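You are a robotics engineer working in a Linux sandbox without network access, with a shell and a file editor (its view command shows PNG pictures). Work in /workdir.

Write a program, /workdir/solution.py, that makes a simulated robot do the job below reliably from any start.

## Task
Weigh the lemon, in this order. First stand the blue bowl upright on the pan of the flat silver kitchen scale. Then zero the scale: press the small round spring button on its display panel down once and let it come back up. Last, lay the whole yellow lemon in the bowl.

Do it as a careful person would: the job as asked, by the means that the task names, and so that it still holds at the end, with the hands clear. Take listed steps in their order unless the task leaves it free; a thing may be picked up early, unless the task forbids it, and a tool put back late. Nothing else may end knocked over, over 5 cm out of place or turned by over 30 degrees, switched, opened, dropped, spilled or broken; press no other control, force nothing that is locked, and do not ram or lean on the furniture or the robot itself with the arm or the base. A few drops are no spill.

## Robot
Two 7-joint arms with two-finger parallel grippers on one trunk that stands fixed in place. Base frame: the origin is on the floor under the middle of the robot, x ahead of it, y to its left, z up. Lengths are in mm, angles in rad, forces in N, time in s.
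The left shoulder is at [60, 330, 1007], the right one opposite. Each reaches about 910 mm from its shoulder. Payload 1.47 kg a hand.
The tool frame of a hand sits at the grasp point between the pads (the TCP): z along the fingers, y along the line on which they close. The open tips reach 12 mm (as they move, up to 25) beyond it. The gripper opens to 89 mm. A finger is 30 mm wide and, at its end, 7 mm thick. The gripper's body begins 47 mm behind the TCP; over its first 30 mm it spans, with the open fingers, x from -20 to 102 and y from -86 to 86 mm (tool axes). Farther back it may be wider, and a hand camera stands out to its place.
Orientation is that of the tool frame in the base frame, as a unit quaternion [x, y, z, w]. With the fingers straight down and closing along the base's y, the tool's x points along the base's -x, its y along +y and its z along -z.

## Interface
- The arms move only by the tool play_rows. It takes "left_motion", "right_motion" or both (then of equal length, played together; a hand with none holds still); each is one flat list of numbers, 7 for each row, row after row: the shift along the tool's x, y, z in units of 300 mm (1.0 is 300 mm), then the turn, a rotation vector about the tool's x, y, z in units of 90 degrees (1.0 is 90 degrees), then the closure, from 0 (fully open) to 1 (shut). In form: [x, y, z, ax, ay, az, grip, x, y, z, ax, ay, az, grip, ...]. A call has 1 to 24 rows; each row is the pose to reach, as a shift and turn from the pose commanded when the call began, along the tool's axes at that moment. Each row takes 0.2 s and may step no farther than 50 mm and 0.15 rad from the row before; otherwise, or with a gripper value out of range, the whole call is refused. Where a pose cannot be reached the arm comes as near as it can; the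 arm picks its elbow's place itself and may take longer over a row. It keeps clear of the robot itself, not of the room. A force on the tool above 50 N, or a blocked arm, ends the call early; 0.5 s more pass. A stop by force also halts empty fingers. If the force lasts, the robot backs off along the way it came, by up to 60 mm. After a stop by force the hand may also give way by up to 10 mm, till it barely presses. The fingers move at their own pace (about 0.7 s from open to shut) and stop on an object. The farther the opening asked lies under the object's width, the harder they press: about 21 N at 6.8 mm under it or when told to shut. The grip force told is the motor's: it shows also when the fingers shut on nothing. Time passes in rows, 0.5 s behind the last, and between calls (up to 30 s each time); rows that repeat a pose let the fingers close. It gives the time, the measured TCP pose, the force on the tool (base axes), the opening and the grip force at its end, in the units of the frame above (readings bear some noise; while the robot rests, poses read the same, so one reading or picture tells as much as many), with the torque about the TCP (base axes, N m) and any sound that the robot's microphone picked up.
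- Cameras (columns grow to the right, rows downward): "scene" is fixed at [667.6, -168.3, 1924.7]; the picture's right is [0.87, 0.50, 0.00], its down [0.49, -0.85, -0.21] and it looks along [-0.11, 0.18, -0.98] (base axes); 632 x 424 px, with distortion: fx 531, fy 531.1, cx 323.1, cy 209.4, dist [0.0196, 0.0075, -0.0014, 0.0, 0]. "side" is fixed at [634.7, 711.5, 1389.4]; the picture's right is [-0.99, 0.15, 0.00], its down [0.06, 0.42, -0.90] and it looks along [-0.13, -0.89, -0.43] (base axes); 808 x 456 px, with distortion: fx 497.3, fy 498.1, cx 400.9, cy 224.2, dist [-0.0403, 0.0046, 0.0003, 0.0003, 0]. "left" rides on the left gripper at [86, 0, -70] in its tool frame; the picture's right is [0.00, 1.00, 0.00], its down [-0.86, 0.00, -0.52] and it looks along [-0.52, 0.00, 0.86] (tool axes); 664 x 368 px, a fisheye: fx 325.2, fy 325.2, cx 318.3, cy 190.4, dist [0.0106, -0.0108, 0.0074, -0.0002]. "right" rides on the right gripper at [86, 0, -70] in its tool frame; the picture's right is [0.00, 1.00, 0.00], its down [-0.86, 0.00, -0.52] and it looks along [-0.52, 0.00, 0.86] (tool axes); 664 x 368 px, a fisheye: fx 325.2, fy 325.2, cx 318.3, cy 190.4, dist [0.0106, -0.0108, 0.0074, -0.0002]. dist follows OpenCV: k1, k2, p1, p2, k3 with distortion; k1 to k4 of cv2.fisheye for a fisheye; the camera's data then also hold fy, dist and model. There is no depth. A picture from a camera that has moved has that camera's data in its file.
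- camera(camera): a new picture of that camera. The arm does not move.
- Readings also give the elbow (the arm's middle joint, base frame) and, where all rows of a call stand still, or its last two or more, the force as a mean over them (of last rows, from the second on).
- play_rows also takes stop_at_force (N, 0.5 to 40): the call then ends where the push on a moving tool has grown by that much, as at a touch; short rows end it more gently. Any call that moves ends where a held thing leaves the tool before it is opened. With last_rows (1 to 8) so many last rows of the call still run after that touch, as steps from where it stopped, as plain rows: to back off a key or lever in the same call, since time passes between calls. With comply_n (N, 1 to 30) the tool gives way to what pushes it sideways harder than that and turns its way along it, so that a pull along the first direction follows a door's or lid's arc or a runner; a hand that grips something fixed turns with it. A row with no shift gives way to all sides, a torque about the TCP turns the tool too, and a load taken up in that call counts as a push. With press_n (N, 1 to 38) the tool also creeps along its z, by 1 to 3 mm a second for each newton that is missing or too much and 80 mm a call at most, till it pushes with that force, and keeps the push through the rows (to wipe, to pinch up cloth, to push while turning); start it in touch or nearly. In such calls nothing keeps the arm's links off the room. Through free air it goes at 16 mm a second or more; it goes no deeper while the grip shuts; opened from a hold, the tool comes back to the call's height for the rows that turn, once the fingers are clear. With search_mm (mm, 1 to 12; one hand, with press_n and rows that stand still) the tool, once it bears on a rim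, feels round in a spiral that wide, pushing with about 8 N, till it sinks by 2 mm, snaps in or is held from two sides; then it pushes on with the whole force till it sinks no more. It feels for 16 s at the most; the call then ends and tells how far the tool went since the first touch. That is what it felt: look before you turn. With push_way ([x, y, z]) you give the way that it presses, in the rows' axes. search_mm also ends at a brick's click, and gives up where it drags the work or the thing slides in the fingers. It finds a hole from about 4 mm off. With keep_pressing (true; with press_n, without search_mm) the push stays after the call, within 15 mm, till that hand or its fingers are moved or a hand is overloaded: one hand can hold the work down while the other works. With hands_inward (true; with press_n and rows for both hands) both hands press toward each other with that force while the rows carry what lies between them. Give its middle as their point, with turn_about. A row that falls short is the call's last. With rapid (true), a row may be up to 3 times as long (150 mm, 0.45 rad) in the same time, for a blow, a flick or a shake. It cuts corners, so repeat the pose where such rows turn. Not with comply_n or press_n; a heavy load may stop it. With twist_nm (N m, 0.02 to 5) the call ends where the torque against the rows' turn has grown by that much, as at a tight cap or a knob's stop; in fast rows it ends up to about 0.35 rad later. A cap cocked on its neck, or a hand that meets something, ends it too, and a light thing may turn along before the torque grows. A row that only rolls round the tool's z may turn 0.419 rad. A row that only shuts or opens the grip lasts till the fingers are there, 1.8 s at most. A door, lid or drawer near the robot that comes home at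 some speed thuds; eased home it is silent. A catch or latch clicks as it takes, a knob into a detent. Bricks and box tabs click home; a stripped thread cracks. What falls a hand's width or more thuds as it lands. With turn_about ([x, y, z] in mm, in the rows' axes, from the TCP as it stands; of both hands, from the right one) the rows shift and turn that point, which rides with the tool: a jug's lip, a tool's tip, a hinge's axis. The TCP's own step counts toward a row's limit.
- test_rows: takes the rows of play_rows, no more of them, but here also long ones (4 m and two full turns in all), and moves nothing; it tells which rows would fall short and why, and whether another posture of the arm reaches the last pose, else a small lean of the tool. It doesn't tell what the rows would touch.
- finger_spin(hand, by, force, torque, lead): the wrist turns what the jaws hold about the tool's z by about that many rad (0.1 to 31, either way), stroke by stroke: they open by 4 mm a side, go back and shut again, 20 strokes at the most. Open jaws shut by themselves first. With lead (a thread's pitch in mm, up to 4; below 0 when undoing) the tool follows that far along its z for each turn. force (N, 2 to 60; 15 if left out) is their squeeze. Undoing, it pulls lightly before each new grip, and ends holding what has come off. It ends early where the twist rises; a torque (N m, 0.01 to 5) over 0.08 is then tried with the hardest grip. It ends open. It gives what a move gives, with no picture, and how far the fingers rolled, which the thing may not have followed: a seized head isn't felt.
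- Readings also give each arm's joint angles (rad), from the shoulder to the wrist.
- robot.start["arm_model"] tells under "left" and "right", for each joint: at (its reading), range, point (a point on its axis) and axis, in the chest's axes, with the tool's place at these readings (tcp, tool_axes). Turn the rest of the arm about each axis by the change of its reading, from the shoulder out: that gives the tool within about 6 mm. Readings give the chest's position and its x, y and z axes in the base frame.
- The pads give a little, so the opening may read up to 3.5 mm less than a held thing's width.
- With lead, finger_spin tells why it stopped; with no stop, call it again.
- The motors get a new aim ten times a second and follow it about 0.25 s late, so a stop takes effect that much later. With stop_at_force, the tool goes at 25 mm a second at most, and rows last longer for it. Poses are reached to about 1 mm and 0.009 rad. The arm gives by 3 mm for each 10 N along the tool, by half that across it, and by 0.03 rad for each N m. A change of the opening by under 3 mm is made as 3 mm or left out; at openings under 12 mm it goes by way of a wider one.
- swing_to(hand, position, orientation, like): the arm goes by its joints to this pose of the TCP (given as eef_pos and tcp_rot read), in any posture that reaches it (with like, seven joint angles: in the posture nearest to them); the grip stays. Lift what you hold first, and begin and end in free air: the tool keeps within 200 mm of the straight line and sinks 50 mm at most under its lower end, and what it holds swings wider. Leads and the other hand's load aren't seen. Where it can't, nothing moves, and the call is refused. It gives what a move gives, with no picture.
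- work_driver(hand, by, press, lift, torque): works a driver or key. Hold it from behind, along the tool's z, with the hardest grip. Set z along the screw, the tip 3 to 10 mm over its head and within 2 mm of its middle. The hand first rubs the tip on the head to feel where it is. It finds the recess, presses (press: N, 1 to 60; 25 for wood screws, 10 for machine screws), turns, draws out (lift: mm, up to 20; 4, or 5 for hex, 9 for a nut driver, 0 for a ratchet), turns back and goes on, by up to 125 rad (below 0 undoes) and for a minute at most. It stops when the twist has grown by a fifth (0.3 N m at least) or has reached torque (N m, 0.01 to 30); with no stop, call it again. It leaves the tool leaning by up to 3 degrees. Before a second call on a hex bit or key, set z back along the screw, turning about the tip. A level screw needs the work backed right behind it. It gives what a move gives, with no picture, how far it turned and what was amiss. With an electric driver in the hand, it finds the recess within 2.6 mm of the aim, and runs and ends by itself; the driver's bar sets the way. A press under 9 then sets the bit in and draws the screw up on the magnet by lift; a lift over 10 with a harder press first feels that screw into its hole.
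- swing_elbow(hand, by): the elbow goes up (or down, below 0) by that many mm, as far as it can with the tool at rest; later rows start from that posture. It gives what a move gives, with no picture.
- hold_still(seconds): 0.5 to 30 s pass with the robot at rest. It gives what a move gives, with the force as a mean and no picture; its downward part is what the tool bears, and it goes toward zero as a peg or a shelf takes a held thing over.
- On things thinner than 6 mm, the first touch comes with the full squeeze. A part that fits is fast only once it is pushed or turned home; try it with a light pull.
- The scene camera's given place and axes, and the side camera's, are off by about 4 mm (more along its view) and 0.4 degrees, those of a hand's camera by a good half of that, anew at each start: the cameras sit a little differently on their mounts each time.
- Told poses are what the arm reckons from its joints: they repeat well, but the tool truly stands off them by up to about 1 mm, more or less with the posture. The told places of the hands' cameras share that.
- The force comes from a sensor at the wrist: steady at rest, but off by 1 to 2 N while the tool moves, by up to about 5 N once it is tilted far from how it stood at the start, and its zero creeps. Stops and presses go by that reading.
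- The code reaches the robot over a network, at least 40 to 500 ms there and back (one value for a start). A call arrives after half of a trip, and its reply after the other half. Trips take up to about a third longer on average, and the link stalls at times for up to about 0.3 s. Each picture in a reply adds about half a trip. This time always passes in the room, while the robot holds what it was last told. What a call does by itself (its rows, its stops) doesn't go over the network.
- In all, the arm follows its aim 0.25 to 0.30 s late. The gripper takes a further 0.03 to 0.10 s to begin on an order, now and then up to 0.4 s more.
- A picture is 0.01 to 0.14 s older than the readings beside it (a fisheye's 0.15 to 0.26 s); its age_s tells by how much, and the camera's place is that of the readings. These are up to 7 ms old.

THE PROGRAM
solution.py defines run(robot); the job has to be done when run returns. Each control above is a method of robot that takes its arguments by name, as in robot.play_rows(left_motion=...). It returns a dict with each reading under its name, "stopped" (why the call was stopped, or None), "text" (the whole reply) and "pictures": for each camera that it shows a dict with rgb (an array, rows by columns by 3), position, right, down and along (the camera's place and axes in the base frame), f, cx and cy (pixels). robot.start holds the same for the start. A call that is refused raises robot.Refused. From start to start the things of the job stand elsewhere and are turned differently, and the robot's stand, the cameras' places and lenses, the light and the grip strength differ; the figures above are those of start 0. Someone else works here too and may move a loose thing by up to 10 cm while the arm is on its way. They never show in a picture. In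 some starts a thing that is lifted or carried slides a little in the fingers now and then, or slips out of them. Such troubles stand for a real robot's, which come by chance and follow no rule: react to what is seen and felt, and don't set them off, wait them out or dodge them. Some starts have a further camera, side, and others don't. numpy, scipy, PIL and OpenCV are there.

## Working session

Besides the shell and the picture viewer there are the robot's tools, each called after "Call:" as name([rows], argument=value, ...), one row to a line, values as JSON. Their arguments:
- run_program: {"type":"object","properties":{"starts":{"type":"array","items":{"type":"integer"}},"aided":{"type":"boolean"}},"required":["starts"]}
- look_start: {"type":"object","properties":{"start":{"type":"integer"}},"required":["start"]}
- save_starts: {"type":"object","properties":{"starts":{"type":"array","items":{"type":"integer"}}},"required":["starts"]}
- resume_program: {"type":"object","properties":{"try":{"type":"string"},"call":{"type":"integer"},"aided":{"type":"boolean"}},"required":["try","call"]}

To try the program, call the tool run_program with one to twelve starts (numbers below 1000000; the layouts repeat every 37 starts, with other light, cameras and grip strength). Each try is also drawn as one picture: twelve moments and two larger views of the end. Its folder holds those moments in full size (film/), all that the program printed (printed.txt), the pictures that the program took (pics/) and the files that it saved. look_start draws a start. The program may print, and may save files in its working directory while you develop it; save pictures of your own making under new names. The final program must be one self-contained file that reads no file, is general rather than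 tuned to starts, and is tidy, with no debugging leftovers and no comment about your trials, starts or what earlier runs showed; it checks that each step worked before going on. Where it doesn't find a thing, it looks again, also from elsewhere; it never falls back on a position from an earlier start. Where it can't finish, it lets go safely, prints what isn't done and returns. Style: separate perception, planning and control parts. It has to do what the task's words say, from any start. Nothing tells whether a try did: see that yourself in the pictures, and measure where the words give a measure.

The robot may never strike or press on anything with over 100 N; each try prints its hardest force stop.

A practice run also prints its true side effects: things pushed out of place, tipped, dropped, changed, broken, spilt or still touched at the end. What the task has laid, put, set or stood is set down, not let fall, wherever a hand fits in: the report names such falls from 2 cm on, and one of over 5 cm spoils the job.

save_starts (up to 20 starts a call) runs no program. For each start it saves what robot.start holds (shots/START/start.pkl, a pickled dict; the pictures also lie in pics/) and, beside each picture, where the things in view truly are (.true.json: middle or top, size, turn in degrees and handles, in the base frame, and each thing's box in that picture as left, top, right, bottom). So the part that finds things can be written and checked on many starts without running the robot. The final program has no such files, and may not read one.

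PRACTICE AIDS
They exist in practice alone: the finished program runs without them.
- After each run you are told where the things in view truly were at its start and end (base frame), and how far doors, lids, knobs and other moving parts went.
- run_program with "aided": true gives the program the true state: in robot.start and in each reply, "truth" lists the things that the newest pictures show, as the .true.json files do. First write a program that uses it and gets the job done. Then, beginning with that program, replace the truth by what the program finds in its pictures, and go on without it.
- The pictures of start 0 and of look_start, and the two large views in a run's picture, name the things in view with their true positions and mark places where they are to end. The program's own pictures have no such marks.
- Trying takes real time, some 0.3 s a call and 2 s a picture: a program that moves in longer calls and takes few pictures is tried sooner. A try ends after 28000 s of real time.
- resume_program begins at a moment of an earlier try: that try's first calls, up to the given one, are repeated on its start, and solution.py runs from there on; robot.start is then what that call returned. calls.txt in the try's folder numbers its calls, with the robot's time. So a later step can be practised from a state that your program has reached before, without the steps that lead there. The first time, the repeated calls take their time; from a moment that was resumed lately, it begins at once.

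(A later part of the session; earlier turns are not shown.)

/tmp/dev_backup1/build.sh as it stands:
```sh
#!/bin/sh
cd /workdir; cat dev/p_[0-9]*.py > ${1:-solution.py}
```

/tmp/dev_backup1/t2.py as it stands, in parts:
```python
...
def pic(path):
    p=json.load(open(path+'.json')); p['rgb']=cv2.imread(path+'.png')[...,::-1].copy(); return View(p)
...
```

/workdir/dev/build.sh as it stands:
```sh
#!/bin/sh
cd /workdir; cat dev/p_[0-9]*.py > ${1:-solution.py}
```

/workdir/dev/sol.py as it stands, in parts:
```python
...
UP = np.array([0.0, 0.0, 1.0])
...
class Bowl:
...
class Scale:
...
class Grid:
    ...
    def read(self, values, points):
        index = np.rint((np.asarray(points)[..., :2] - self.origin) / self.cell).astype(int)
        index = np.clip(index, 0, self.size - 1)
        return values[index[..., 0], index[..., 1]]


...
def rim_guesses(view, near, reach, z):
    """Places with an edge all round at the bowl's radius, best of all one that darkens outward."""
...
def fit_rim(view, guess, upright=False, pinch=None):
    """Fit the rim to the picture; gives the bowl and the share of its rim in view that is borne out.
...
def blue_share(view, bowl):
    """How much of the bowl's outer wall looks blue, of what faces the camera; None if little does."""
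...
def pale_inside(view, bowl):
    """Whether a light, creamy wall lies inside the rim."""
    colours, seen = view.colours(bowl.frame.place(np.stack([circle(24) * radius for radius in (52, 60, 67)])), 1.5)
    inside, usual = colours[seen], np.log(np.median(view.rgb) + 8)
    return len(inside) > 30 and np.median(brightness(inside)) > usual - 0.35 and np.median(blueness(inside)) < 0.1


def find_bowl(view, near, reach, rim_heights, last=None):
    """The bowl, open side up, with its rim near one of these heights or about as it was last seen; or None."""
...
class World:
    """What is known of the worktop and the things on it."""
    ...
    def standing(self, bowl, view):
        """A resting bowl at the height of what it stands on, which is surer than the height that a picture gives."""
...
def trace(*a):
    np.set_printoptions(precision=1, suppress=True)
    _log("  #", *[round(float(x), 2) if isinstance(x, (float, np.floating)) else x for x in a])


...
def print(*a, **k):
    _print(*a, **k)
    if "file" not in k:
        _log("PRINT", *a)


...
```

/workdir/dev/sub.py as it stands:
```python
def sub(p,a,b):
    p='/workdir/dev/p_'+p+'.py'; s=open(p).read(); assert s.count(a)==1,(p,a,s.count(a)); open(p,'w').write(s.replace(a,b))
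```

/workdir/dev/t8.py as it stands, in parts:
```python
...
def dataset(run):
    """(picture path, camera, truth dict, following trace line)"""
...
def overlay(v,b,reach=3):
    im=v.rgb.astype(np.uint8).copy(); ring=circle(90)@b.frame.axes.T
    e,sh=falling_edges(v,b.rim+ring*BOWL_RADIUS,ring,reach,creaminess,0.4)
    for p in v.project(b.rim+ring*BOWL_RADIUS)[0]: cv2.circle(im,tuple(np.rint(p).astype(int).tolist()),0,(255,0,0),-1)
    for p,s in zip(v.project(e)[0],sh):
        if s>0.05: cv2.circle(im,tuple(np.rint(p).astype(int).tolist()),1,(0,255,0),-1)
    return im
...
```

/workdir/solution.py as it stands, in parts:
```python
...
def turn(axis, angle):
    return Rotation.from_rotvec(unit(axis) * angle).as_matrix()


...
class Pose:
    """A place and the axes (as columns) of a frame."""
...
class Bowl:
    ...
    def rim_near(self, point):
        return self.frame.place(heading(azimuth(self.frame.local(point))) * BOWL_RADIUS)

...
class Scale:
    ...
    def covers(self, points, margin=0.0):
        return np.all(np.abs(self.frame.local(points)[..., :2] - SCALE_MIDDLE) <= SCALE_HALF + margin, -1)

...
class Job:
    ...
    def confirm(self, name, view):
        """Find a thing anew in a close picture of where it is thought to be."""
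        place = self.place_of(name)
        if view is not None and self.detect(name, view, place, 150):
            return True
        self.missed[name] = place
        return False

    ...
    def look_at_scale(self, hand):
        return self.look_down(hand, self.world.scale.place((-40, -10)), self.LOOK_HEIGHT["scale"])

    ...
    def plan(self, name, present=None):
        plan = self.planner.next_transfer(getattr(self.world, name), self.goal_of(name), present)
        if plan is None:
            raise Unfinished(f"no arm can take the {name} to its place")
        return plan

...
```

Call:
run_program(starts=[83,85,88,89,90,92,93,111,112,113,114,115])

```text
start 83: the program ran to its end; ended at 168 s after 105 calls; force stops 0; side effects: none; picture: runs/018_start83/film.png
truly, at the start (base frame, mm): cereal bowl middle [815.0, -88.0, 949.0], turned 154.0 degrees; kitchen scale pan top [657.0, 163.0, 933.0], turned -90.0 degrees; kitchen scale tare button middle [553.0, 108.0, 934.0], slid to -0.0 (shut 0.0, open 2.0); lemon middle [564.0, -193.0, 941.0], turned 121.0 degrees; kitchen scale middle [639.0, 163.0, 924.0], turned -90.0 degrees
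truly, at the end (base frame, mm): cereal bowl middle [664.0, 164.0, 967.0], turned 174.0 degrees; kitchen scale pan top [657.0, 163.0, 933.0], turned -90.0 degrees; kitchen scale tare button middle [553.0, 108.0, 934.0], slid to -0.0 (shut 0.0, open 2.0); lemon middle [660.0, 160.0, 967.0], turned -162.0 degrees
truly, parts that move: kitchen scale tare button slides from 0 (shut) to 2 (open) mm: -0 at the start, -0 to 2 on the way, -0 at the end; baking drawer slides from 0 (shut) to 400 (open) mm: 0 at the start, 0 to 0 on the way, 0 at the end; dial turns from 0 (shut) to 355 (open) degrees: 0 at the start, 0 to 0 on the way, 0 at the end; pantry drawer slides from 0 (shut) to 400 (open) mm: 0 at the start, 0 to 0 on the way, 0 at the end
Done: the bowl stands on the zeroed scale with the lemon in it.

start 85: the program ran to its end; ended at 191 s after 109 calls; force stops 0; side effects: none; picture: runs/018_start85/film.png
truly, at the start (base frame, mm): cereal bowl middle [852.0, -152.0, 949.0], turned 178.0 degrees; kitchen scale pan top [654.0, 93.0, 933.0], turned -90.0 degrees; kitchen scale tare button middle [550.0, 38.0, 934.0], slid to -0.0 (shut 0.0, open 2.0); lemon middle [608.0, -153.0, 941.0], turned 108.0 degrees; kitchen scale middle [636.0, 93.0, 924.0], turned -90.0 degrees
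truly, at the end (base frame, mm): cereal bowl middle [659.0, 93.0, 967.0], turned -163.0 degrees; kitchen scale pan top [654.0, 93.0, 933.0], turned -90.0 degrees; kitchen scale tare button middle [550.0, 38.0, 934.0], slid to -0.0 (shut 0.0, open 2.0); lemon middle [660.0, 94.0, 967.0], turned 123.0 degrees
truly, parts that move: kitchen scale tare button slides from 0 (shut) to 2 (open) mm: -0 at the start, -0 to 2 on the way, -0 at the end; baking drawer slides from 0 (shut) to 400 (open) mm: 0 at the start, 0 to 0 on the way, 0 at the end; dial turns from 0 (shut) to 355 (open) degrees: 0 at the start, 0 to 0 on the way, 0 at the end; pantry drawer slides from 0 (shut) to 400 (open) mm: 0 at the start, 0 to 0 on the way, 0 at the end
Done: the bowl stands on the zeroed scale with the lemon in it.

start 88: the program ran to its end; ended at 159 s after 106 calls; force stops 0; side effects: none; picture: runs/018_start88/film.png
truly, at the start (base frame, mm): cereal bowl middle [742.0, -123.0, 949.0], turned -153.0 degrees; kitchen scale pan top [596.0, 106.0, 933.0], turned -90.0 degrees; kitchen scale tare button middle [492.0, 51.0, 934.0], slid to -0.0 (shut 0.0, open 2.0); lemon middle [499.0, -152.0, 941.0], turned -86.0 degrees
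truly, at the end (base frame, mm): cereal bowl middle [597.0, 105.0, 967.0], turned -135.0 degrees; kitchen scale pan top [596.0, 106.0, 933.0], turned -90.0 degrees; kitchen scale tare button middle [492.0, 51.0, 934.0], slid to -0.0 (shut 0.0, open 2.0); lemon middle [590.0, 103.0, 968.0], turned -80.0 degrees; green jar lid middle [670.0, -515.0, 1075.0], turned -82.0 degrees
truly, parts that move: kitchen scale tare button slides from 0 (shut) to 2 (open) mm: -0 at the start, -0 to 2 on the way, -0 at the end; baking drawer slides from 0 (shut) to 400 (open) mm: 0 at the start, 0 to 0 on the way, 0 at the end; dial turns from 0 (shut) to 355 (open) degrees: 0 at the start, 0 to 0 on the way, 0 at the end; pantry drawer slides from 0 (shut) to 400 (open) mm: 0 at the start, 0 to 0 on the way, 0 at the end
Done: the bowl stands on the zeroed scale with the lemon in it.

start 89: the program ran to its end; ended at 207 s after 105 calls; force stops 0; side effects: none; picture: runs/018_start89/film.png
truly, at the start (base frame, mm): cereal bowl middle [598.0, -160.0, 949.0], turned -113.0 degrees; kitchen scale pan top [599.0, 221.0, 933.0], turned -90.0 degrees; kitchen scale tare button middle [495.0, 166.0, 934.0], slid to -0.0 (shut 0.0, open 2.0); lemon middle [523.0, -16.0, 941.0], turned 53.0 degrees; kitchen scale middle [581.0, 221.0, 924.0], turned -90.0 degrees
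truly, at the end (base frame, mm): cereal bowl middle [600.0, 219.0, 967.0], turned -91.0 degrees; kitchen scale pan top [599.0, 221.0, 933.0], turned -90.0 degrees; kitchen scale tare button middle [495.0, 166.0, 934.0], slid to -0.0 (shut 0.0, open 2.0); lemon middle [599.0, 223.0, 967.0], turned 77.0 degrees; green jar lid middle [670.0, -515.0, 1075.0], turned -82.0 degrees
truly, parts that move: kitchen scale tare button slides from 0 (shut) to 2 (open) mm: -0 at the start, -0 to 2 on the way, -0 at the end; baking drawer slides from 0 (shut) to 400 (open) mm: 0 at the start, 0 to 0 on the way, 0 at the end; dial turns from 0 (shut) to 355 (open) degrees: 0 at the start, 0 to 0 on the way, 0 at the end; pantry drawer slides from 0 (shut) to 400 (open) mm: 0 at the start, 0 to 0 on the way, 0 at the end
Done: the bowl stands on the zeroed scale with the lemon in it.

start 90: the program ran to its end; ended at 226 s after 143 calls; force stops 0; side effects: none; picture: runs/018_start90/film.png
truly, at the start (base frame, mm): cereal bowl middle [551.0, -128.0, 949.0], turned 41.0 degrees; kitchen scale pan top [715.0, 176.0, 933.0], turned -90.0 degrees; kitchen scale tare button middle [611.0, 120.0, 934.0], slid to -0.0 (shut 0.0, open 2.0); lemon middle [823.0, -82.0, 941.0], turned 143.0 degrees
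truly, at the end (base frame, mm): cereal bowl middle [722.0, 180.0, 967.0], turned 79.0 degrees; kitchen scale pan top [715.0, 176.0, 933.0], turned -90.0 degrees; kitchen scale tare button middle [611.0, 120.0, 934.0], slid to -0.0 (shut 0.0, open 2.0); lemon middle [722.0, 175.0, 967.0], turned -112.0 degrees
truly, parts that move: kitchen scale tare button slides from 0 (shut) to 2 (open) mm: -0 at the start, -0 to 2 on the way, -0 at the end; baking drawer slides from 0 (shut) to 400 (open) mm: 0 at the start, 0 to 0 on the way, 0 at the end; dial turns from 0 (shut) to 355 (open) degrees: 0 at the start, 0 to 0 on the way, 0 at the end; pantry drawer slides from 0 (shut) to 400 (open) mm: 0 at the start, 0 to 0 on the way, 0 at the end
Done: the bowl stands on the zeroed scale with the lemon in it.

start 92: the program ran to its end; ended at 224 s after 148 calls; force stops 0; side effects: none; picture: runs/018_start92/film.png
truly, at the start (base frame, mm): cereal bowl middle [623.0, -299.0, 949.0], turned 11.0 degrees; kitchen scale pan top [615.0, 55.0, 933.0], turned -90.0 degrees; kitchen scale tare button middle [512.0, 0.0, 934.0], slid to -0.0 (shut 0.0, open 2.0); lemon middle [524.0, -180.0, 941.0], turned 26.0 degrees; kitchen scale middle [597.0, 55.0, 924.0], turned -90.0 degrees
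truly, at the end (base frame, mm): cereal bowl middle [620.0, 54.0, 967.0], turned 47.0 degrees; kitchen scale pan top [615.0, 55.0, 933.0], turned -90.0 degrees; kitchen scale tare button middle [512.0, 0.0, 934.0], slid to -0.0 (shut 0.0, open 2.0); lemon middle [621.0, 55.0, 967.0], turned 49.0 degrees
truly, parts that move: kitchen scale tare button slides from 0 (shut) to 2 (open) mm: -0 at the start, -0 to 2 on the way, -0 at the end; baking drawer slides from 0 (shut) to 400 (open) mm: 0 at the start, 0 to 0 on the way, 0 at the end; dial turns from 0 (shut) to 355 (open) degrees: 0 at the start, 0 to 0 on the way, 0 at the end; pantry drawer slides from 0 (shut) to 400 (open) mm: 0 at the start, 0 to 0 on the way, 0 at the end
The bowl has been moved off the pan; putting the lemon aside.
Done: the bowl stands on the zeroed scale with the lemon in it.

start 93: the program ran to its end; ended at 167 s after 109 calls; force stops 0; side effects: none; picture: runs/018_start93/film.png
truly, at the start (base frame, mm): cereal bowl middle [701.0, -92.0, 949.0], turned -63.0 degrees; kitchen scale pan top [667.0, 224.0, 933.0], turned -90.0 degrees; kitchen scale tare button middle [563.0, 169.0, 934.0], slid to -0.0 (shut 0.0, open 2.0); lemon middle [557.0, 13.0, 941.0], turned -37.0 degrees
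truly, at the end (base frame, mm): cereal bowl middle [670.0, 228.0, 967.0], turned -43.0 degrees; kitchen scale pan top [667.0, 224.0, 933.0], turned -90.0 degrees; kitchen scale tare button middle [563.0, 169.0, 934.0], slid to -0.0 (shut 0.0, open 2.0); lemon middle [667.0, 228.0, 967.0], turned -32.0 degrees
truly, parts that move: kitchen scale tare button slides from 0 (shut) to 2 (open) mm: -0 at the start, -0 to 2 on the way, -0 at the end; baking drawer slides from 0 (shut) to 400 (open) mm: 0 at the start, 0 to 0 on the way, 0 at the end; dial turns from 0 (shut) to 355 (open) degrees: 0 at the start, 0 to 0 on the way, 0 at the end; pantry drawer slides from 0 (shut) to 400 (open) mm: 0 at the start, 0 to 0 on the way, 0 at the end
Done: the bowl stands on the zeroed scale with the lemon in it.

start 111: the program ran to its end; ended at 187 s after 107 calls; force stops 0; side effects: none; picture: runs/018_start111/film.png
truly, at the start (base frame, mm): cereal bowl middle [810.0, -59.0, 949.0], turned 57.0 degrees; kitchen scale pan top [601.0, 110.0, 933.0], turned -90.0 degrees; kitchen scale tare button middle [497.0, 55.0, 934.0], slid to -0.0 (shut 0.0, open 2.0); lemon middle [562.0, -234.0, 941.0], turned 144.0 degrees; kitchen scale middle [583.0, 110.0, 924.0], turned -90.0 degrees
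truly, at the end (base frame, mm): cereal bowl middle [601.0, 110.0, 967.0], turned 79.0 degrees; kitchen scale pan top [601.0, 110.0, 933.0], turned -90.0 degrees; kitchen scale tare button middle [497.0, 55.0, 934.0], slid to -0.0 (shut 0.0, open 2.0); lemon middle [602.0, 110.0, 967.0], turned -171.0 degrees; green jar lid middle [670.0, -515.0, 1075.0], turned -82.0 degrees
truly, parts that move: kitchen scale tare button slides from 0 (shut) to 2 (open) mm: -0 at the start, -0 to 2 on the way, -0 at the end; baking drawer slides from 0 (shut) to 400 (open) mm: 0 at the start, 0 to 0 on the way, 0 at the end; dial turns from 0 (shut) to 355 (open) degrees: 0 at the start, 0 to 0 on the way, 0 at the end; pantry drawer slides from 0 (shut) to 400 (open) mm: 0 at the start, 0 to 0 on the way, 0 at the end
Done: the bowl stands on the zeroed scale with the lemon in it.

start 112: the program ran to its end; ended at 192 s after 121 calls; force stops 0; side effects: none; picture: runs/018_start112/film.png
truly, at the start (base frame, mm): cereal bowl middle [617.0, -360.0, 949.0], turned -131.0 degrees; kitchen scale pan top [661.0, 159.0, 933.0], turned -90.0 degrees; kitchen scale tare button middle [557.0, 104.0, 934.0], slid to -0.0 (shut 0.0, open 2.0); lemon middle [731.0, -116.0, 941.0], turned 118.0 degrees
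truly, at the end (base frame, mm): cereal bowl middle [666.0, 159.0, 967.0], turned -90.0 degrees; kitchen scale pan top [661.0, 159.0, 933.0], turned -90.0 degrees; kitchen scale tare button middle [557.0, 103.0, 934.0], slid to -0.0 (shut 0.0, open 2.0); lemon middle [661.0, 159.0, 967.0], turned 146.0 degrees
truly, parts that move: kitchen scale tare button slides from 0 (shut) to 2 (open) mm: -0 at the start, -0 to 2 on the way, -0 at the end; baking drawer slides from 0 (shut) to 400 (open) mm: 0 at the start, 0 to 0 on the way, 0 at the end; dial turns from 0 (shut) to 355 (open) degrees: 0 at the start, 0 to 0 on the way, 0 at the end; pantry drawer slides from 0 (shut) to 400 (open) mm: 0 at the start, 0 to 0 on the way, 0 at the end
Done: the bowl stands on the zeroed scale with the lemon in it.

start 113: the program ran to its end; ended at 249 s after 159 calls; force stops 0; side effects: none; picture: runs/018_start113/film.png
truly, at the start (base frame, mm): cereal bowl middle [786.0, -351.0, 949.0], turned 122.0 degrees; kitchen scale pan top [791.0, 159.0, 933.0], turned -90.0 degrees; kitchen scale tare button middle [687.0, 104.0, 934.0], slid to -0.0 (shut 0.0, open 2.0); lemon middle [783.0, -123.0, 941.0], turned 109.0 degrees
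truly, at the end (base frame, mm): cereal bowl middle [796.0, 162.0, 967.0], turned 163.0 degrees; kitchen scale pan top [791.0, 159.0, 933.0], turned -90.0 degrees; kitchen scale tare button middle [687.0, 104.0, 934.0], slid to -0.0 (shut 0.0, open 2.0); lemon middle [799.0, 162.0, 967.0], turned 86.0 degrees
truly, parts that move: kitchen scale tare button slides from 0 (shut) to 2 (open) mm: -0 at the start, -0 to 2 on the way, -0 at the end; dial turns from 0 (shut) to 355 (open) degrees: 0 at the start, 0 to 0 on the way, 0 at the end; pantry drawer slides from 0 (shut) to 400 (open) mm: 0 at the start, 0 to 0 on the way, 0 at the end; baking drawer slides from 0 (shut) to 400 (open) mm: 0 at the start, 0 to 0 on the way, 0 at the end
Done: the bowl stands on the zeroed scale with the lemon in it.

start 114: the program ran to its end; ended at 176 s after 102 calls; force stops 0; side effects: none; picture: runs/018_start114/film.png
truly, at the start (base frame, mm): cereal bowl middle [686.0, -222.0, 949.0], turned 151.0 degrees; kitchen scale pan top [661.0, 100.0, 933.0], turned -90.0 degrees; kitchen scale tare button middle [557.0, 45.0, 934.0], slid to -0.0 (shut 0.0, open 2.0); lemon middle [548.0, -55.0, 941.0], turned -124.0 degrees
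truly, at the end (base frame, mm): cereal bowl middle [666.0, 100.0, 967.0], turned 174.0 degrees; kitchen scale pan top [661.0, 100.0, 933.0], turned -90.0 degrees; kitchen scale tare button middle [557.0, 45.0, 934.0], slid to -0.0 (shut 0.0, open 2.0); lemon middle [663.0, 98.0, 967.0], turned -99.0 degrees
truly, parts that move: kitchen scale tare button slides from 0 (shut) to 2 (open) mm: -0 at the start, -0 to 2 on the way, -0 at the end; baking drawer slides from 0 (shut) to 400 (open) mm: 0 at the start, 0 to 0 on the way, 0 at the end; dial turns from 0 (shut) to 355 (open) degrees: 0 at the start, 0 to 0 on the way, 0 at the end; pantry drawer slides from 0 (shut) to 400 (open) mm: 0 at the start, 0 to 0 on the way, 0 at the end
Done: the bowl stands on the zeroed scale with the lemon in it.

start 115: the program ran to its end; ended at 159 s after 104 calls; force stops 0; side effects: none; picture: runs/018_start115/film.png
truly, at the start (base frame, mm): cereal bowl middle [736.0, -175.0, 949.0], turned -125.0 degrees; kitchen scale pan top [614.0, 53.0, 933.0], turned -90.0 degrees; kitchen scale tare button middle [510.0, -2.0, 934.0], slid to -0.0 (shut 0.0, open 2.0); lemon middle [502.0, -102.0, 941.0], turned -124.0 degrees; kitchen scale middle [596.0, 53.0, 924.0], turned -90.0 degrees
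truly, at the end (base frame, mm): cereal bowl middle [615.0, 55.0, 967.0], turned -108.0 degrees; kitchen scale pan top [614.0, 53.0, 933.0], turned -90.0 degrees; kitchen scale tare button middle [510.0, -2.0, 934.0], slid to -0.0 (shut 0.0, open 2.0); lemon middle [612.0, 52.0, 967.0], turned -88.0 degrees
truly, parts that move: kitchen scale tare button slides from 0 (shut) to 2 (open) mm: -0 at the start, -0 to 2 on the way, -0 at the end; baking drawer slides from 0 (shut) to 400 (open) mm: 0 at the start, 0 to 0 on the way, 0 at the end; dial turns from 0 (shut) to 355 (open) degrees: 0 at the start, 0 to 0 on the way, 0 at the end; pantry drawer slides from 0 (shut) to 400 (open) mm: 0 at the start, 0 to 0 on the way, 0 at the end
Done: the bowl stands on the zeroed scale with the lemon in it.
```

```bash
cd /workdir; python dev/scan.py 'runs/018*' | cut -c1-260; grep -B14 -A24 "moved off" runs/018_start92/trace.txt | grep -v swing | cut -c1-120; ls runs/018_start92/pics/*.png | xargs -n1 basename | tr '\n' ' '
```

```text
018_start111 err {} grip [[12.9], [57.8]] click [2.9] maxF 7 lemonN [12.3] 12.3 []
018_start112 err {} grip [[11.7, 11.3], [58.5]] click [3.3] maxF 7 lemonN [12.1] 12.7 ['102: stopped in row 3 (left hand): the held thing left the tool; the comman']
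018_start113 err {} grip [[12.4], [12.8], [58.3]] click [2.7] maxF 6 lemonN [11.0] 11.7 ['139: stopped in row 3 (left hand): the held thing left the tool; the comman']
018_start114 err {} grip [[11.9], [56.9, 56.5]] click [3.5] maxF 7 lemonN [15.4] 15.9 []
018_start115 err {} grip [[12.5, 12.1], [56.6]] click [1.4] maxF 8 lemonN [14.4] 14.7 []
018_start83 err {} grip [[12.4, 11.9], [58.1]] click [2.4] maxF 6 lemonN [9.5] 10.2 ['86: stopped in row 3 (left hand): the held thing left the tool; the comman']
018_start85 err {} grip [[13.3, 12.9], [57.8]] click [2.6] maxF 9 lemonN [10.7] 11.3 []
018_start88 err {} grip [[12.0], [56.4, 55.7]] click [2.6] maxF 8 lemonN [14.6] 16.5 []
018_start89 err {} grip [[11.5], [56.8, 57.3]] click [1.9] maxF 6 lemonN [11.0] 11.7 []
018_start90 err {} grip [[12.6, 12.9], [57.7], [55.5]] click [2.9] maxF 9 lemonN [13.4] 14.3 []
018_start92 err {} grip [[12.1], [56.7, 57.4], [56.4]] click [1.6] maxF 5 lemonN [16.6] 17.0 ['PRINT The bowl has been moved off the pan; putting the lemon aside.']
018_start93 err {} grip [[12.2], [58.0]] click [3.2] maxF 8 lemonN [11.0] 11.0 []
  # detect lemon [ 523.1 -179.   945. ] False
  . 82 121.9 play_ l [523.0, -177.4, 948.0] F[0.2, -0.4, -0.5] o88.7 g0.2
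  . 83 123.3 play_ l [522.8, -178.1, 948.2] F[0.3, -0.5, -0.5] o82.8 g0.1
  . 84 124.7 play_ l [522.8, -178.0, 948.2] F[0.2, -0.5, -0.4] o76.9 g0.0
  . 85 126.0 play_ l [522.8, -178.1, 948.2] F[0.3, -0.5, -0.4] o71.6 g0.0
  . 86 127.4 play_ l [522.8, -178.1, 948.2] F[0.3, -0.4, -0.4] o65.7 g0.0
  . 87 128.8 play_ l [522.7, -178.1, 948.2] F[0.2, -0.5, -0.4] o60.1 g0.6
  . 88 130.4 play_ l [522.4, -178.3, 948.8] F[0.2, -0.2, 0.6] o57.4 g10.9
  # plan left 1.93 [620.1  54.5 944. ]
  . 89 132.0 play_ l [522.6, -177.6, 973.2] F[0.4, -0.4, -1.6] o56.7 g10.7
  # delivery 1.71
  . 90 135.7 play_ l [619.2, 55.5, 1057.5] F[0.4, -0.5, -1.6] o56.7 g10.7
  c 92 left
  # detect bowl [631.4  37.3 986.4] 44.85
PRINT The bowl has been moved off the pan; putting the lemon aside.
  # delivery 0.03
  . 93 141.6 play_ l [524.6, -120.1, 973.3] F[0.2, -0.2, -2.0] o56.7 g10.8
  . 94 142.8 play_ l [523.6, -119.6, 968.5] F[0.3, -0.2, -1.6] o56.7 g10.6
  . 96 147.0 play_ l [524.0, -120.1, 950.6] F[0.2, 0.0, -0.4] o57.4 g10.8 stopped in row 13 (left hand): the force on th
  . 97 148.0 play_ l [524.0, -120.1, 950.6] F[0.1, 0.1, 1.3] o57.4 g10.7
  . 99 150.4 play_ l [523.7, -119.5, 949.0] F[0.3, -0.2, -0.4] o69.1 g0.0
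  . 100 152.6 play_ l [519.7, -103.3, 1027.3] F[0.4, -0.3, -0.8] o69.1 g0.0
  . 101 154.4 play_ l [490.5, -75.7, 1149.3] F[0.5, 0.0, -1.1] o69.1 g0.1
  c 104 scene
  # detect scale [604.5  49.8 933. ] False
  # detect bowl [ 610.4   50.7 1001. ] 0.0
  # detect lemon [ 512.1 -127.2  945. ] False
  . 106 163.0 play_ l [530.9, 59.1, 1129.6] F[0.7, -1.0, -0.5] o69.1 g0.1
  . 107 164.4 play_ l [530.9, 59.1, 1129.5] F[0.5, -1.0, -0.5] o88.7 g0.0
  c 109 left
  # detect scale [615.6  54.8 933. ] False
  # detect bowl [ 619.8   54.6 1001. ] 0.0
  . 111 169.6 play_ l [485.8, -100.5, 1050.2] F[0.6, -0.8, -0.3] o88.7 g0.0
  c 113 left
  # detect lemon [ 519.7 -121.   945. ] False
  . 114 173.2 play_ l [486.0, -99.8, 1149.5] F[0.9, -0.9, -1.0] o88.7 g0.0
000_left.png 000_right.png 000_scene.png 000_side.png 005_scene.png 010_right.png 015_right.png 022_right.png 026_right.png 032_right.png 036_right.png 039_right.png 056_left.png 061_left.png 084_left.png 089_left.png 096_left.png 100_left.png 113_left.png 127_scene.png 132_left.png 137_left.png 144_left.png 147_left.png 161_left.png 176_left.png 
```

```bash
cd /workdir && for s in 83 112 113; do grep -B4 -A3 "left the tool" runs/018_start$s/trace.txt | cut -c1-220; echo; done; cat > dev/t12.py <<'EOF'
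from t8 import *
v=pic('runs/018_start92/pics/113_left')
last=Bowl(np.array([620.1,54.5,1001]),UP)
gs=[last]+[Bowl(g,UP) for z in (983,1001) for g in rim_guesses(v,np.array([620,54.5,944]),150,z)]
for g in gs:
    b,s=fit_rim(v,g); print(g.rim,b.rim,round(np.degrees(b.tilt)),round(s,2),pale_inside(v,b),blue_share(v,b))
cv2.imwrite('dev/z.png',overlay(v,fit_rim(v,last)[0])[...,::-1])
EOF
sh dev/build.sh dev/sol.py; python dev/t12.py
```

```text
  . 82 128.7 play_ l [560.6, -191.8, 947.9] F[0.2, -0.3, 0.4] o82.9 g0.0
  . 83 130.2 play_ l [560.6, -191.9, 947.9] F[0.2, -0.3, 0.5] o76.7 g0.0
  . 84 131.6 play_ l [560.6, -191.9, 947.9] F[0.1, -0.4, 0.4] o70.7 g0.1
  . 85 133.1 play_ l [560.6, -191.9, 947.9] F[0.1, -0.4, 0.4] o64.8 g0.1
  . 86 134.8 play_ l [560.5, -191.7, 947.8] F[0.6, -0.5, 0.5] o59.9 g2.3 stopped in row 3 (left hand): the held thing left the tool; the commanded pose is now the measured one
  . 87 136.3 play_ l [560.3, -191.7, 948.3] F[-0.1, -0.4, 1.5] o58.3 g10.0
  # plan left 2.25 [663.7 166.3 944. ]
  . 88 137.9 play_ l [560.5, -191.8, 972.3] F[0.1, -0.5, -0.8] o58.1 g10.2

  . 98 153.7 play_ l [726.2, -114.2, 948.1] F[-2.0, -2.0, -0.8] o82.7 g0.0
  . 99 155.2 play_ l [726.2, -114.2, 948.1] F[-1.9, -2.1, -1.1] o77.6 g0.1
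  . 100 156.6 play_ l [726.2, -114.2, 948.1] F[-2.1, -2.1, -1.0] o71.8 g0.0
  . 101 158.1 play_ l [726.2, -114.2, 948.1] F[-2.0, -2.1, -1.0] o65.5 g0.1
  . 102 159.8 play_ l [726.0, -114.3, 948.4] F[-2.1, -2.0, -0.8] o60.5 g1.5 stopped in row 3 (left hand): the held thing left the tool; the commanded pose is now the measured one
  . 103 161.3 play_ l [725.9, -114.4, 948.9] F[-2.0, -2.0, -0.6] o58.5 g12.5
  # plan left 2.79 [664.1 161.9 944. ]
  . 104 162.9 play_ l [725.8, -114.1, 972.8] F[-1.8, -2.0, -2.1] o58.5 g12.7

  . 135 209.2 play_ l [779.3, -121.1, 948.0] F[0.0, -1.0, 0.7] o82.8 g0.1
  . 136 210.7 play_ l [779.3, -121.1, 948.0] F[0.1, -1.0, 0.8] o76.8 g0.1
  . 137 212.2 play_ l [779.3, -121.1, 948.0] F[0.0, -0.9, 0.7] o70.8 g0.1
  . 138 213.6 play_ l [779.3, -121.1, 948.0] F[-0.1, -1.0, 0.6] o66.0 g0.0
  . 139 215.6 play_ l [779.5, -121.5, 947.2] F[0.3, -0.7, 0.6] o60.0 g0.1 stopped in row 3 (left hand): the held thing left the tool; the commanded pose is now the measured one
  . 140 217.0 play_ l [779.1, -121.4, 948.9] F[-0.6, -0.2, 3.2] o58.3 g10.9
  # plan left 5.6 [798.8 161.9 944. ]
  . 141 218.6 play_ l [779.8, -121.7, 971.5] F[-0.3, -1.2, -0.8] o58.3 g10.7

[ 620.1   54.5 1001. ] [619.8  56.7 998.8] 2 0.72 True None
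[570.  112.5 983. ] [ 577.9  110.8 1002.6] 28 0.49 False None
[621.   70.5 983. ] [631.8  36.9 989.7] 45 0.87 True None
[ 558.  -103.5  983. ] [ 664.5  -75.9 1139.9] 3 0.0 False None
[573.   49.5 983. ] [ 581.2   53.7 1003.4] 16 0.37 True None
[ 618.    52.5 1001. ] [619.8  56.7 998.8] 2 0.72 True None
[ 576.    52.5 1001. ] [ 578.5   55.1 1009.3] 13 0.43 True None
[ 570.   103.5 1001. ] [572.4 112.1 990.3] 19 0.54 False None
[ 576.  -100.5 1001. ] [ 662.3  -76.1 1139.3] 4 0.0 False None
```

View /workdir/dev/z.png

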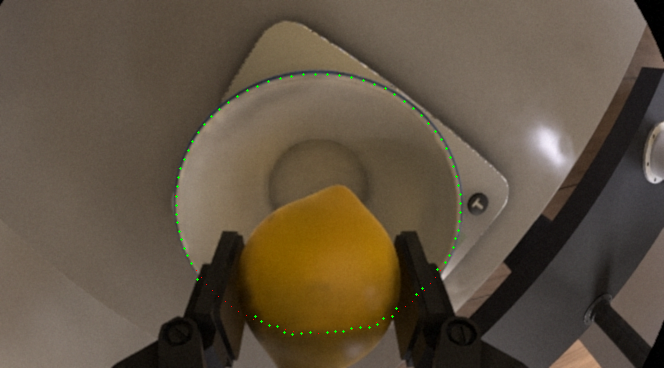

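```bash
cd /workdir && python - <<'EOF'
import sys; sys.path.insert(0,'dev')
from sub import sub
sub('1perc','''    for bowl, support in sorted(fits, key=lambda fit: -fit[1]):
''','''    likely_axis = UP if last is None else last.axis
    for bowl, support in sorted(fits, key=lambda fit: 0.4 * np.linalg.norm(fit[0].axis - likely_axis) - fit[1]):
''')
sub('1perc','''    if not 0.05 < ink.mean() < 0.5 or abs(inked.min() + inked.max()) > 9:''','''    if not inked.size or not 0.05 < ink.mean() < 0.5 or abs(inked.min() + inked.max()) > 9:''')
EOF
cat > dev/final.sh <<'EOF'
#!/bin/sh
cd /workdir; cat dev/p_[0-4]*.py | grep -v '^\s*trace(' > solution.py
EOF
sh dev/final.sh; sh dev/build.sh dev/sol.py
awk 'length>120{print FILENAME": "FNR": "length}' solution.py; python -m pyflakes solution.py 2>&1 | head; python -m pycodestyle --max-line-length=120 solution.py 2>&1 | head; wc -l solution.py
python - <<'EOF'
import ast,re,collections
s=open('/workdir/solution.py').read(); t=ast.parse(s)
names=[n.name for n in ast.walk(t) if isinstance(n,(ast.FunctionDef,ast.ClassDef))]+[x.id for n in ast.walk(t) if isinstance(n,ast.Assign) for tg in n.targets for x in ast.walk(tg) if isinstance(x,ast.Name)]
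print([n for n in set(names) if len(re.findall(r'\b'+n+r'\b',s))<2])
for f in ast.walk(t):
    if isinstance(f,ast.FunctionDef):
        st={x.id for x in ast.walk(f) if isinstance(x,ast.Name) and isinstance(x.ctx,ast.Store)}|{a.arg for a in f.args.args}
        ld={x.id for x in ast.walk(f) if isinstance(x,ast.Name) and isinstance(x.ctx,ast.Load)}
        if st-ld-{'_','self'}: print(f.name,st-ld-{'_','self'})
EOF
cat > dev/t13.py <<'EOF'
from t8 import *
import multiprocessing as mp
def job(a):
    f,T,l=a
    v=pic(f); w=World(915.); w.scale=Scale(T['pan'][0],0.0); out=[]
    for last in (None,Bowl(T['bowl'][0]+UP*34+[3,-3,0],UP)):
        b=find_bowl(v,T['bowl'][0],150,915+68+np.array([0,18]),last); b=b and w.standing(b,v)
        out.append(b and (round(np.linalg.norm(b.rim-34*b.axis-T['bowl'][0])),round(np.degrees(b.tilt))))
    return f,int(T['bowl'][1]),out
A=[]
for run in sorted(glob.glob('runs/01[01]_*'))+sorted(glob.glob('runs/007_start4[0-7]')):
    if run[-2:] in('87','91') or int(run[-2:])%37 in (13,17): continue
    A+=[(f,T,l) for f,T,l,_ in dataset(run) if 'bowl' in T and 'pan' in T and 'detect bowl' in l and 'scene' not in f]
R=mp.Pool(4).map(job,A); print(len(R))
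for f,t,o in R:
    if any(x is None or x[0]>8 or abs(x[1]-t)>8 for x in o): print(f,t,o)
EOF
python dev/t13.py
```

```text
solution.py: 371: 122
solution.py: 1322: 121
python3.13: No module named pyflakes
python3.13: No module named pycodestyle
1501 solution.py
[]
84
runs/010_start79/pics/072_left 22 [None, (7, 22)]
```

```bash
cd /workdir && python - <<'EOF'
import sys; sys.path.insert(0,'dev')
from sub import sub
sub('1perc','''        sagged = Pose(pivot.position + pinch.axes[:, 2] * slide, turn(np.cross(UP, expected.rim - pivot.position), droop))
''','''        sagged = Pose(pivot.position + pinch.axes[:, 2] * slide, turn(hinge, droop))
''')
sub('1perc','''    pivot = Pose(expected.rim_near(pinch.position), np.eye(3))
''','''    pivot = Pose(expected.rim_near(pinch.position), np.eye(3))
    hinge = np.cross(UP, expected.rim - pivot.position)
''')
sub('4job','''        if name == "bowl" and world.scale.covers(plan.goal) and not self.confirm("scale", self.look_at_scale(plan.hand)):
            return None
''','''        onto_scale = name == "bowl" and world.scale.covers(plan.goal)
        if onto_scale and not self.confirm("scale", self.look_at_scale(plan.hand)):
            return None
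''')
EOF
sh dev/final.sh; awk 'length>120{print FILENAME": "FNR": "length}' solution.py; python -c "import solution"; sed -n '/^# The job$/,$p' solution.py | sed -n '95,340p'
```

```text
        names = ["scale", "bowl"] + ["lemon"] * int(world.in_bowl(world.lemon.centre))
        if not all(self.confirm(name, view) for name in names):
            self.survey()

    # ---- taking a thing somewhere -----------------------------------------------------

    def goal_of(self, name):
        world = self.world
        return world.scale.pan if name == "bowl" else world.bowl.foot + UP * BOWL_FLOOR

    def plan(self, name, present=None):
        plan = self.planner.next_transfer(getattr(self.world, name), self.goal_of(name), present)
        if plan is None:
            raise Unfinished(f"no arm can take the {name} to its place")
        return plan

    def close_in(self, name, plan):
        """From the pose before the grasp to the grasp, correcting it by two more looks; True on arrival."""
        world, hands, hand = self.world, self.hands, plan.hand
        for back in (LOOK_BACK / 2, 0.0):
            before = getattr(world, name)
            if not self.detect(name, hands.picture(hand), before.foot, 150):
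                return False
            seen = getattr(world, name)
            grasp = plan.grasp.moved_with(before.frame, seen.frame)
            if np.linalg.norm(grasp.position - plan.grasp.position) > 12:
                return False
            if name == "lemon":
                seen.long_way = before.long_way
            plan.grasp = grasp
            if not (hands.follow(hand, [grasp.backed(back)], 20.0) if back else
                    hands.follow(hand, [grasp], 5.0, stop_at_force=6.0)):
                return False
        return True

    def take(self, name):
        """Grasp the thing, looking on the way; gives the plan, or None."""
        world, hands = self.world, self.hands
        plan = self.plan(name)
        onto_scale = name == "bowl" and world.scale.covers(plan.goal)
        if onto_scale and not self.confirm("scale", self.look_at_scale(plan.hand)):
            return None
        for _ in range(4):
            if not self.confirm(name, self.look_down(plan.hand, self.place_of(name), self.LOOK_HEIGHT[name])):
                return None
            plan = self.plan(name, plan)
            if not hands.travel(plan.hand, plan.grasp.backed(LOOK_BACK)):
                return None
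            opening = self.planner.opening_for(getattr(world, name))
            hands.set_opening(plan.hand, opening)
            if self.close_in(name, plan):
                self.grip(plan.hand, name)
                if self.holds(plan.hand, name):
                    self.holding = (plan.hand, name)
                    return plan
                print(f"The fingers missed the {name}; trying again.")
                hands.set_opening(plan.hand, opening)
            self.planner.failed_grasps.append(plan.grasp)
            hands.follow(plan.hand, [plan.grasp.backed(LOOK_BACK)], 20.0)
        return None

    def grip(self, hand, name):
        if name == "lemon":
            self.hands.squeeze(hand, self.LEMON_GRIP, self.HELD_OPENING[name][0])
        else:
            self.hands.set_opening(hand, 0)

    def holds(self, hand, name):
        low, high = self.HELD_OPENING[name]
        return low < self.hands.opening(hand) < high and self.hands.grip_force(hand) > 3

    def move_held(self, path, pace, **options):
        """Follow the path with the held thing and see how it then sits; True if it has arrived with the hand."""
        world, hands, (hand, name) = self.world, self.hands, self.holding
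        before = hands.pose(hand)
        arrived = hands.follow(hand, path, pace, **options)
        frame = getattr(world, name).frame.moved_with(before, hands.pose(hand))
        if name == "lemon":
            world.lemon = Lemon(frame.position, world.lemon.long_way)
            self.grip(hand, name)           # follows a lemon that has slid to where it is narrower
        else:
            world.bowl = Bowl(frame.position, frame.axes[:, 2])
            seen = find_held_bowl(hands.picture(hand), world.bowl, hands.pose(hand))
            world.bowl = seen or world.bowl
        return arrived and self.holds(hand, name)

    def carry_over(self, goal):
        """Take the held thing to over the goal."""
        hand, name = self.holding
        plan = self.planner.delivery(hand, self.hands.pose(hand), getattr(self.world, name), goal)
        return plan is not None and self.move_held(plan.path, 25.0)

    def come_down_to(self, goal):
        """Bring the held thing exactly over the goal, then down to just short of it."""
        hand, name = self.holding
        here, foot = self.hands.pose(hand), getattr(self.world, name).foot
        over = here.shifted(at_height(goal - foot, 0))
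        return self.move_held([over, here.shifted(goal - foot + UP * CARRY_GAP)], 6.0, stop_at_force=6.0)

    def carry(self, goal):
        """Lift the held thing and take it to just over its goal; False if it doesn't get there."""
        world, (hand, name) = self.world, self.holding
        if not (self.move_held([self.hands.pose(hand).shifted(UP * (CARRY_GAP + 5))], 10.0) and self.carry_over(goal)):
            return False
        if name == "bowl" and world.bowl.tilt > 0.1:
            self.carry_over(goal)
        if name == "lemon" and world.in_bowl(goal) and self.detect("bowl", self.hands.picture(hand), goal, 150):
            if world.bowl_offset() > self.ON_PAN:
                print("The bowl has been moved off the pan; putting the lemon aside.")
                aside = self.planner.handover_place(world.lemon, goal)
                if self.carry_over(aside):
                    self.come_down_to(aside)
                return False
            goal = self.goal_of(name)
        return self.come_down_to(goal)

    def set_down(self):
        """Lower what is held until it is borne, open the fingers and draw the hand back."""
        hands, (hand, name) = self.hands, self.holding
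        if self.holds(hand, name):
            drop = getattr(self.world, name).foot[2] - self.world.worktop
            hands.lower_until_borne(hand, hands.pose(hand).position[2] - drop - 10)
        self.fell[name] = not self.holds(hand, name)
        if self.fell[name]:
            print(f"The {name} slipped out of the fingers; taking it anew.")
        else:
            hands.set_opening(hand, BOWL_OPENING if name == "bowl" else hands.opening(hand) + 12)
        self.holding = None
        hands.follow(hand, [hands.pose(hand).backed(80)], 15.0)

    def bring(self, name):
        """One go at taking the thing to its goal or toward it, then a look at what came of it."""
        world = self.world
        plan, arrived = self.take(name), False
        if plan is None:
            print(f"The {name} could not be taken where it had been seen; looking again.")
        else:
            arrived = self.carry(plan.goal)
            self.set_down()
        if not (arrived and world.scale.covers(plan.goal)):
            self.survey()
        if world.scale.covers(world.bowl.foot):
            self.check_scale()

    # ---- zeroing ----------------------------------------------------------------------

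    def aim_at_button(self):
        """Bring the shut fingertips just over the button; gives the hand and its pressing pose, or None."""
        world, hands = self.world, self.hands
        for _ in range(3):
            expected = world.scale.button
            found = self.planner.press_pose(expected)
            if found is None:
                raise Unfinished("no arm reaches the scale's button")
            hand, pose = found
            if not hands.travel(hand, pose.backed(75)):
                return None
            view = hands.picture(hand)
            if not self.confirm("scale", view):
                return None
            button = locate_button(view, world.scale)
            shift = (world.scale.button if button is None else button) - expected
            if np.linalg.norm(shift) < 14:
                pose = pose.shifted(shift)
                hands.set_opening(hand, 0)
                return (hand, pose) if hands.follow(hand, [pose.backed(25), pose.shifted(UP * 7)], 12.0) else None
        return None

    def zero_scale(self):
        """Press the button once and read the display."""
        world, hands = self.world, self.hands
        aimed = self.aim_at_button()
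        if aimed is None:
            print("The button was not where it had been seen; looking again.")
            self.survey()
            return
        hand, pose = aimed
        self.presses += 1
        clicked = hands.press_once(hand, 14.0 if self.presses == 1 else 38.0)
        hands.follow(hand, [pose.backed(75)], 20.0)
        view = self.look_at_scale(hand)
        loaded = display_shows_load(view, world.scale) if self.confirm("scale", view) else None
        self.zeroed = clicked if loaded is None else not loaded
        if not self.zeroed and self.presses >= 3:
            raise Unfinished("the scale's button does not zero it")
        if not self.confirm("bowl", view):
            self.survey()

    # ---- the whole --------------------------------------------------------------------

    def steps(self):
        """The steps in their order: what each is called, whether it is seen to be done, and what does it."""
        world = self.world
        known = self.holding is None and all(thing is not None for thing in (world.scale, world.bowl, world.lemon))
        stood = known and world.bowl_offset() < (self.ON_PAN if self.zeroed else self.CENTRED)
        laid = known and world.in_bowl(world.lemon.centre)
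        return [("standing the bowl on the scale", stood and not self.fell["bowl"], lambda: self.bring("bowl")),
                ("zeroing the scale", self.zeroed, self.zero_scale),
                ("laying the lemon in the bowl", laid and not self.fell["lemon"], lambda: self.bring("lemon"))]

    def do(self):
        self.survey()
        for _ in range(self.ROUNDS):
            to_do = [action for _, done, action in self.steps() if not done]
            if not to_do:
                return
            to_do[0]()
        raise Unfinished("too many tries went wrong")


def run(robot):
    job = Job(robot)
    try:
        job.do()
        print("Done: the bowl stands on the zeroed scale with the lemon in it.")
    except (Unfinished, robot.Refused) as trouble:
        print(f"Not done: {', '.join(name for name, done, _ in job.steps() if not done)} ({trouble}).")
        if job.holding is not None:
            job.set_down()
    job.hands.rest(*HANDS)
```

```bash
cd /workdir && sh dev/build.sh && python -c "import solution"
```

```text
(no output)
```

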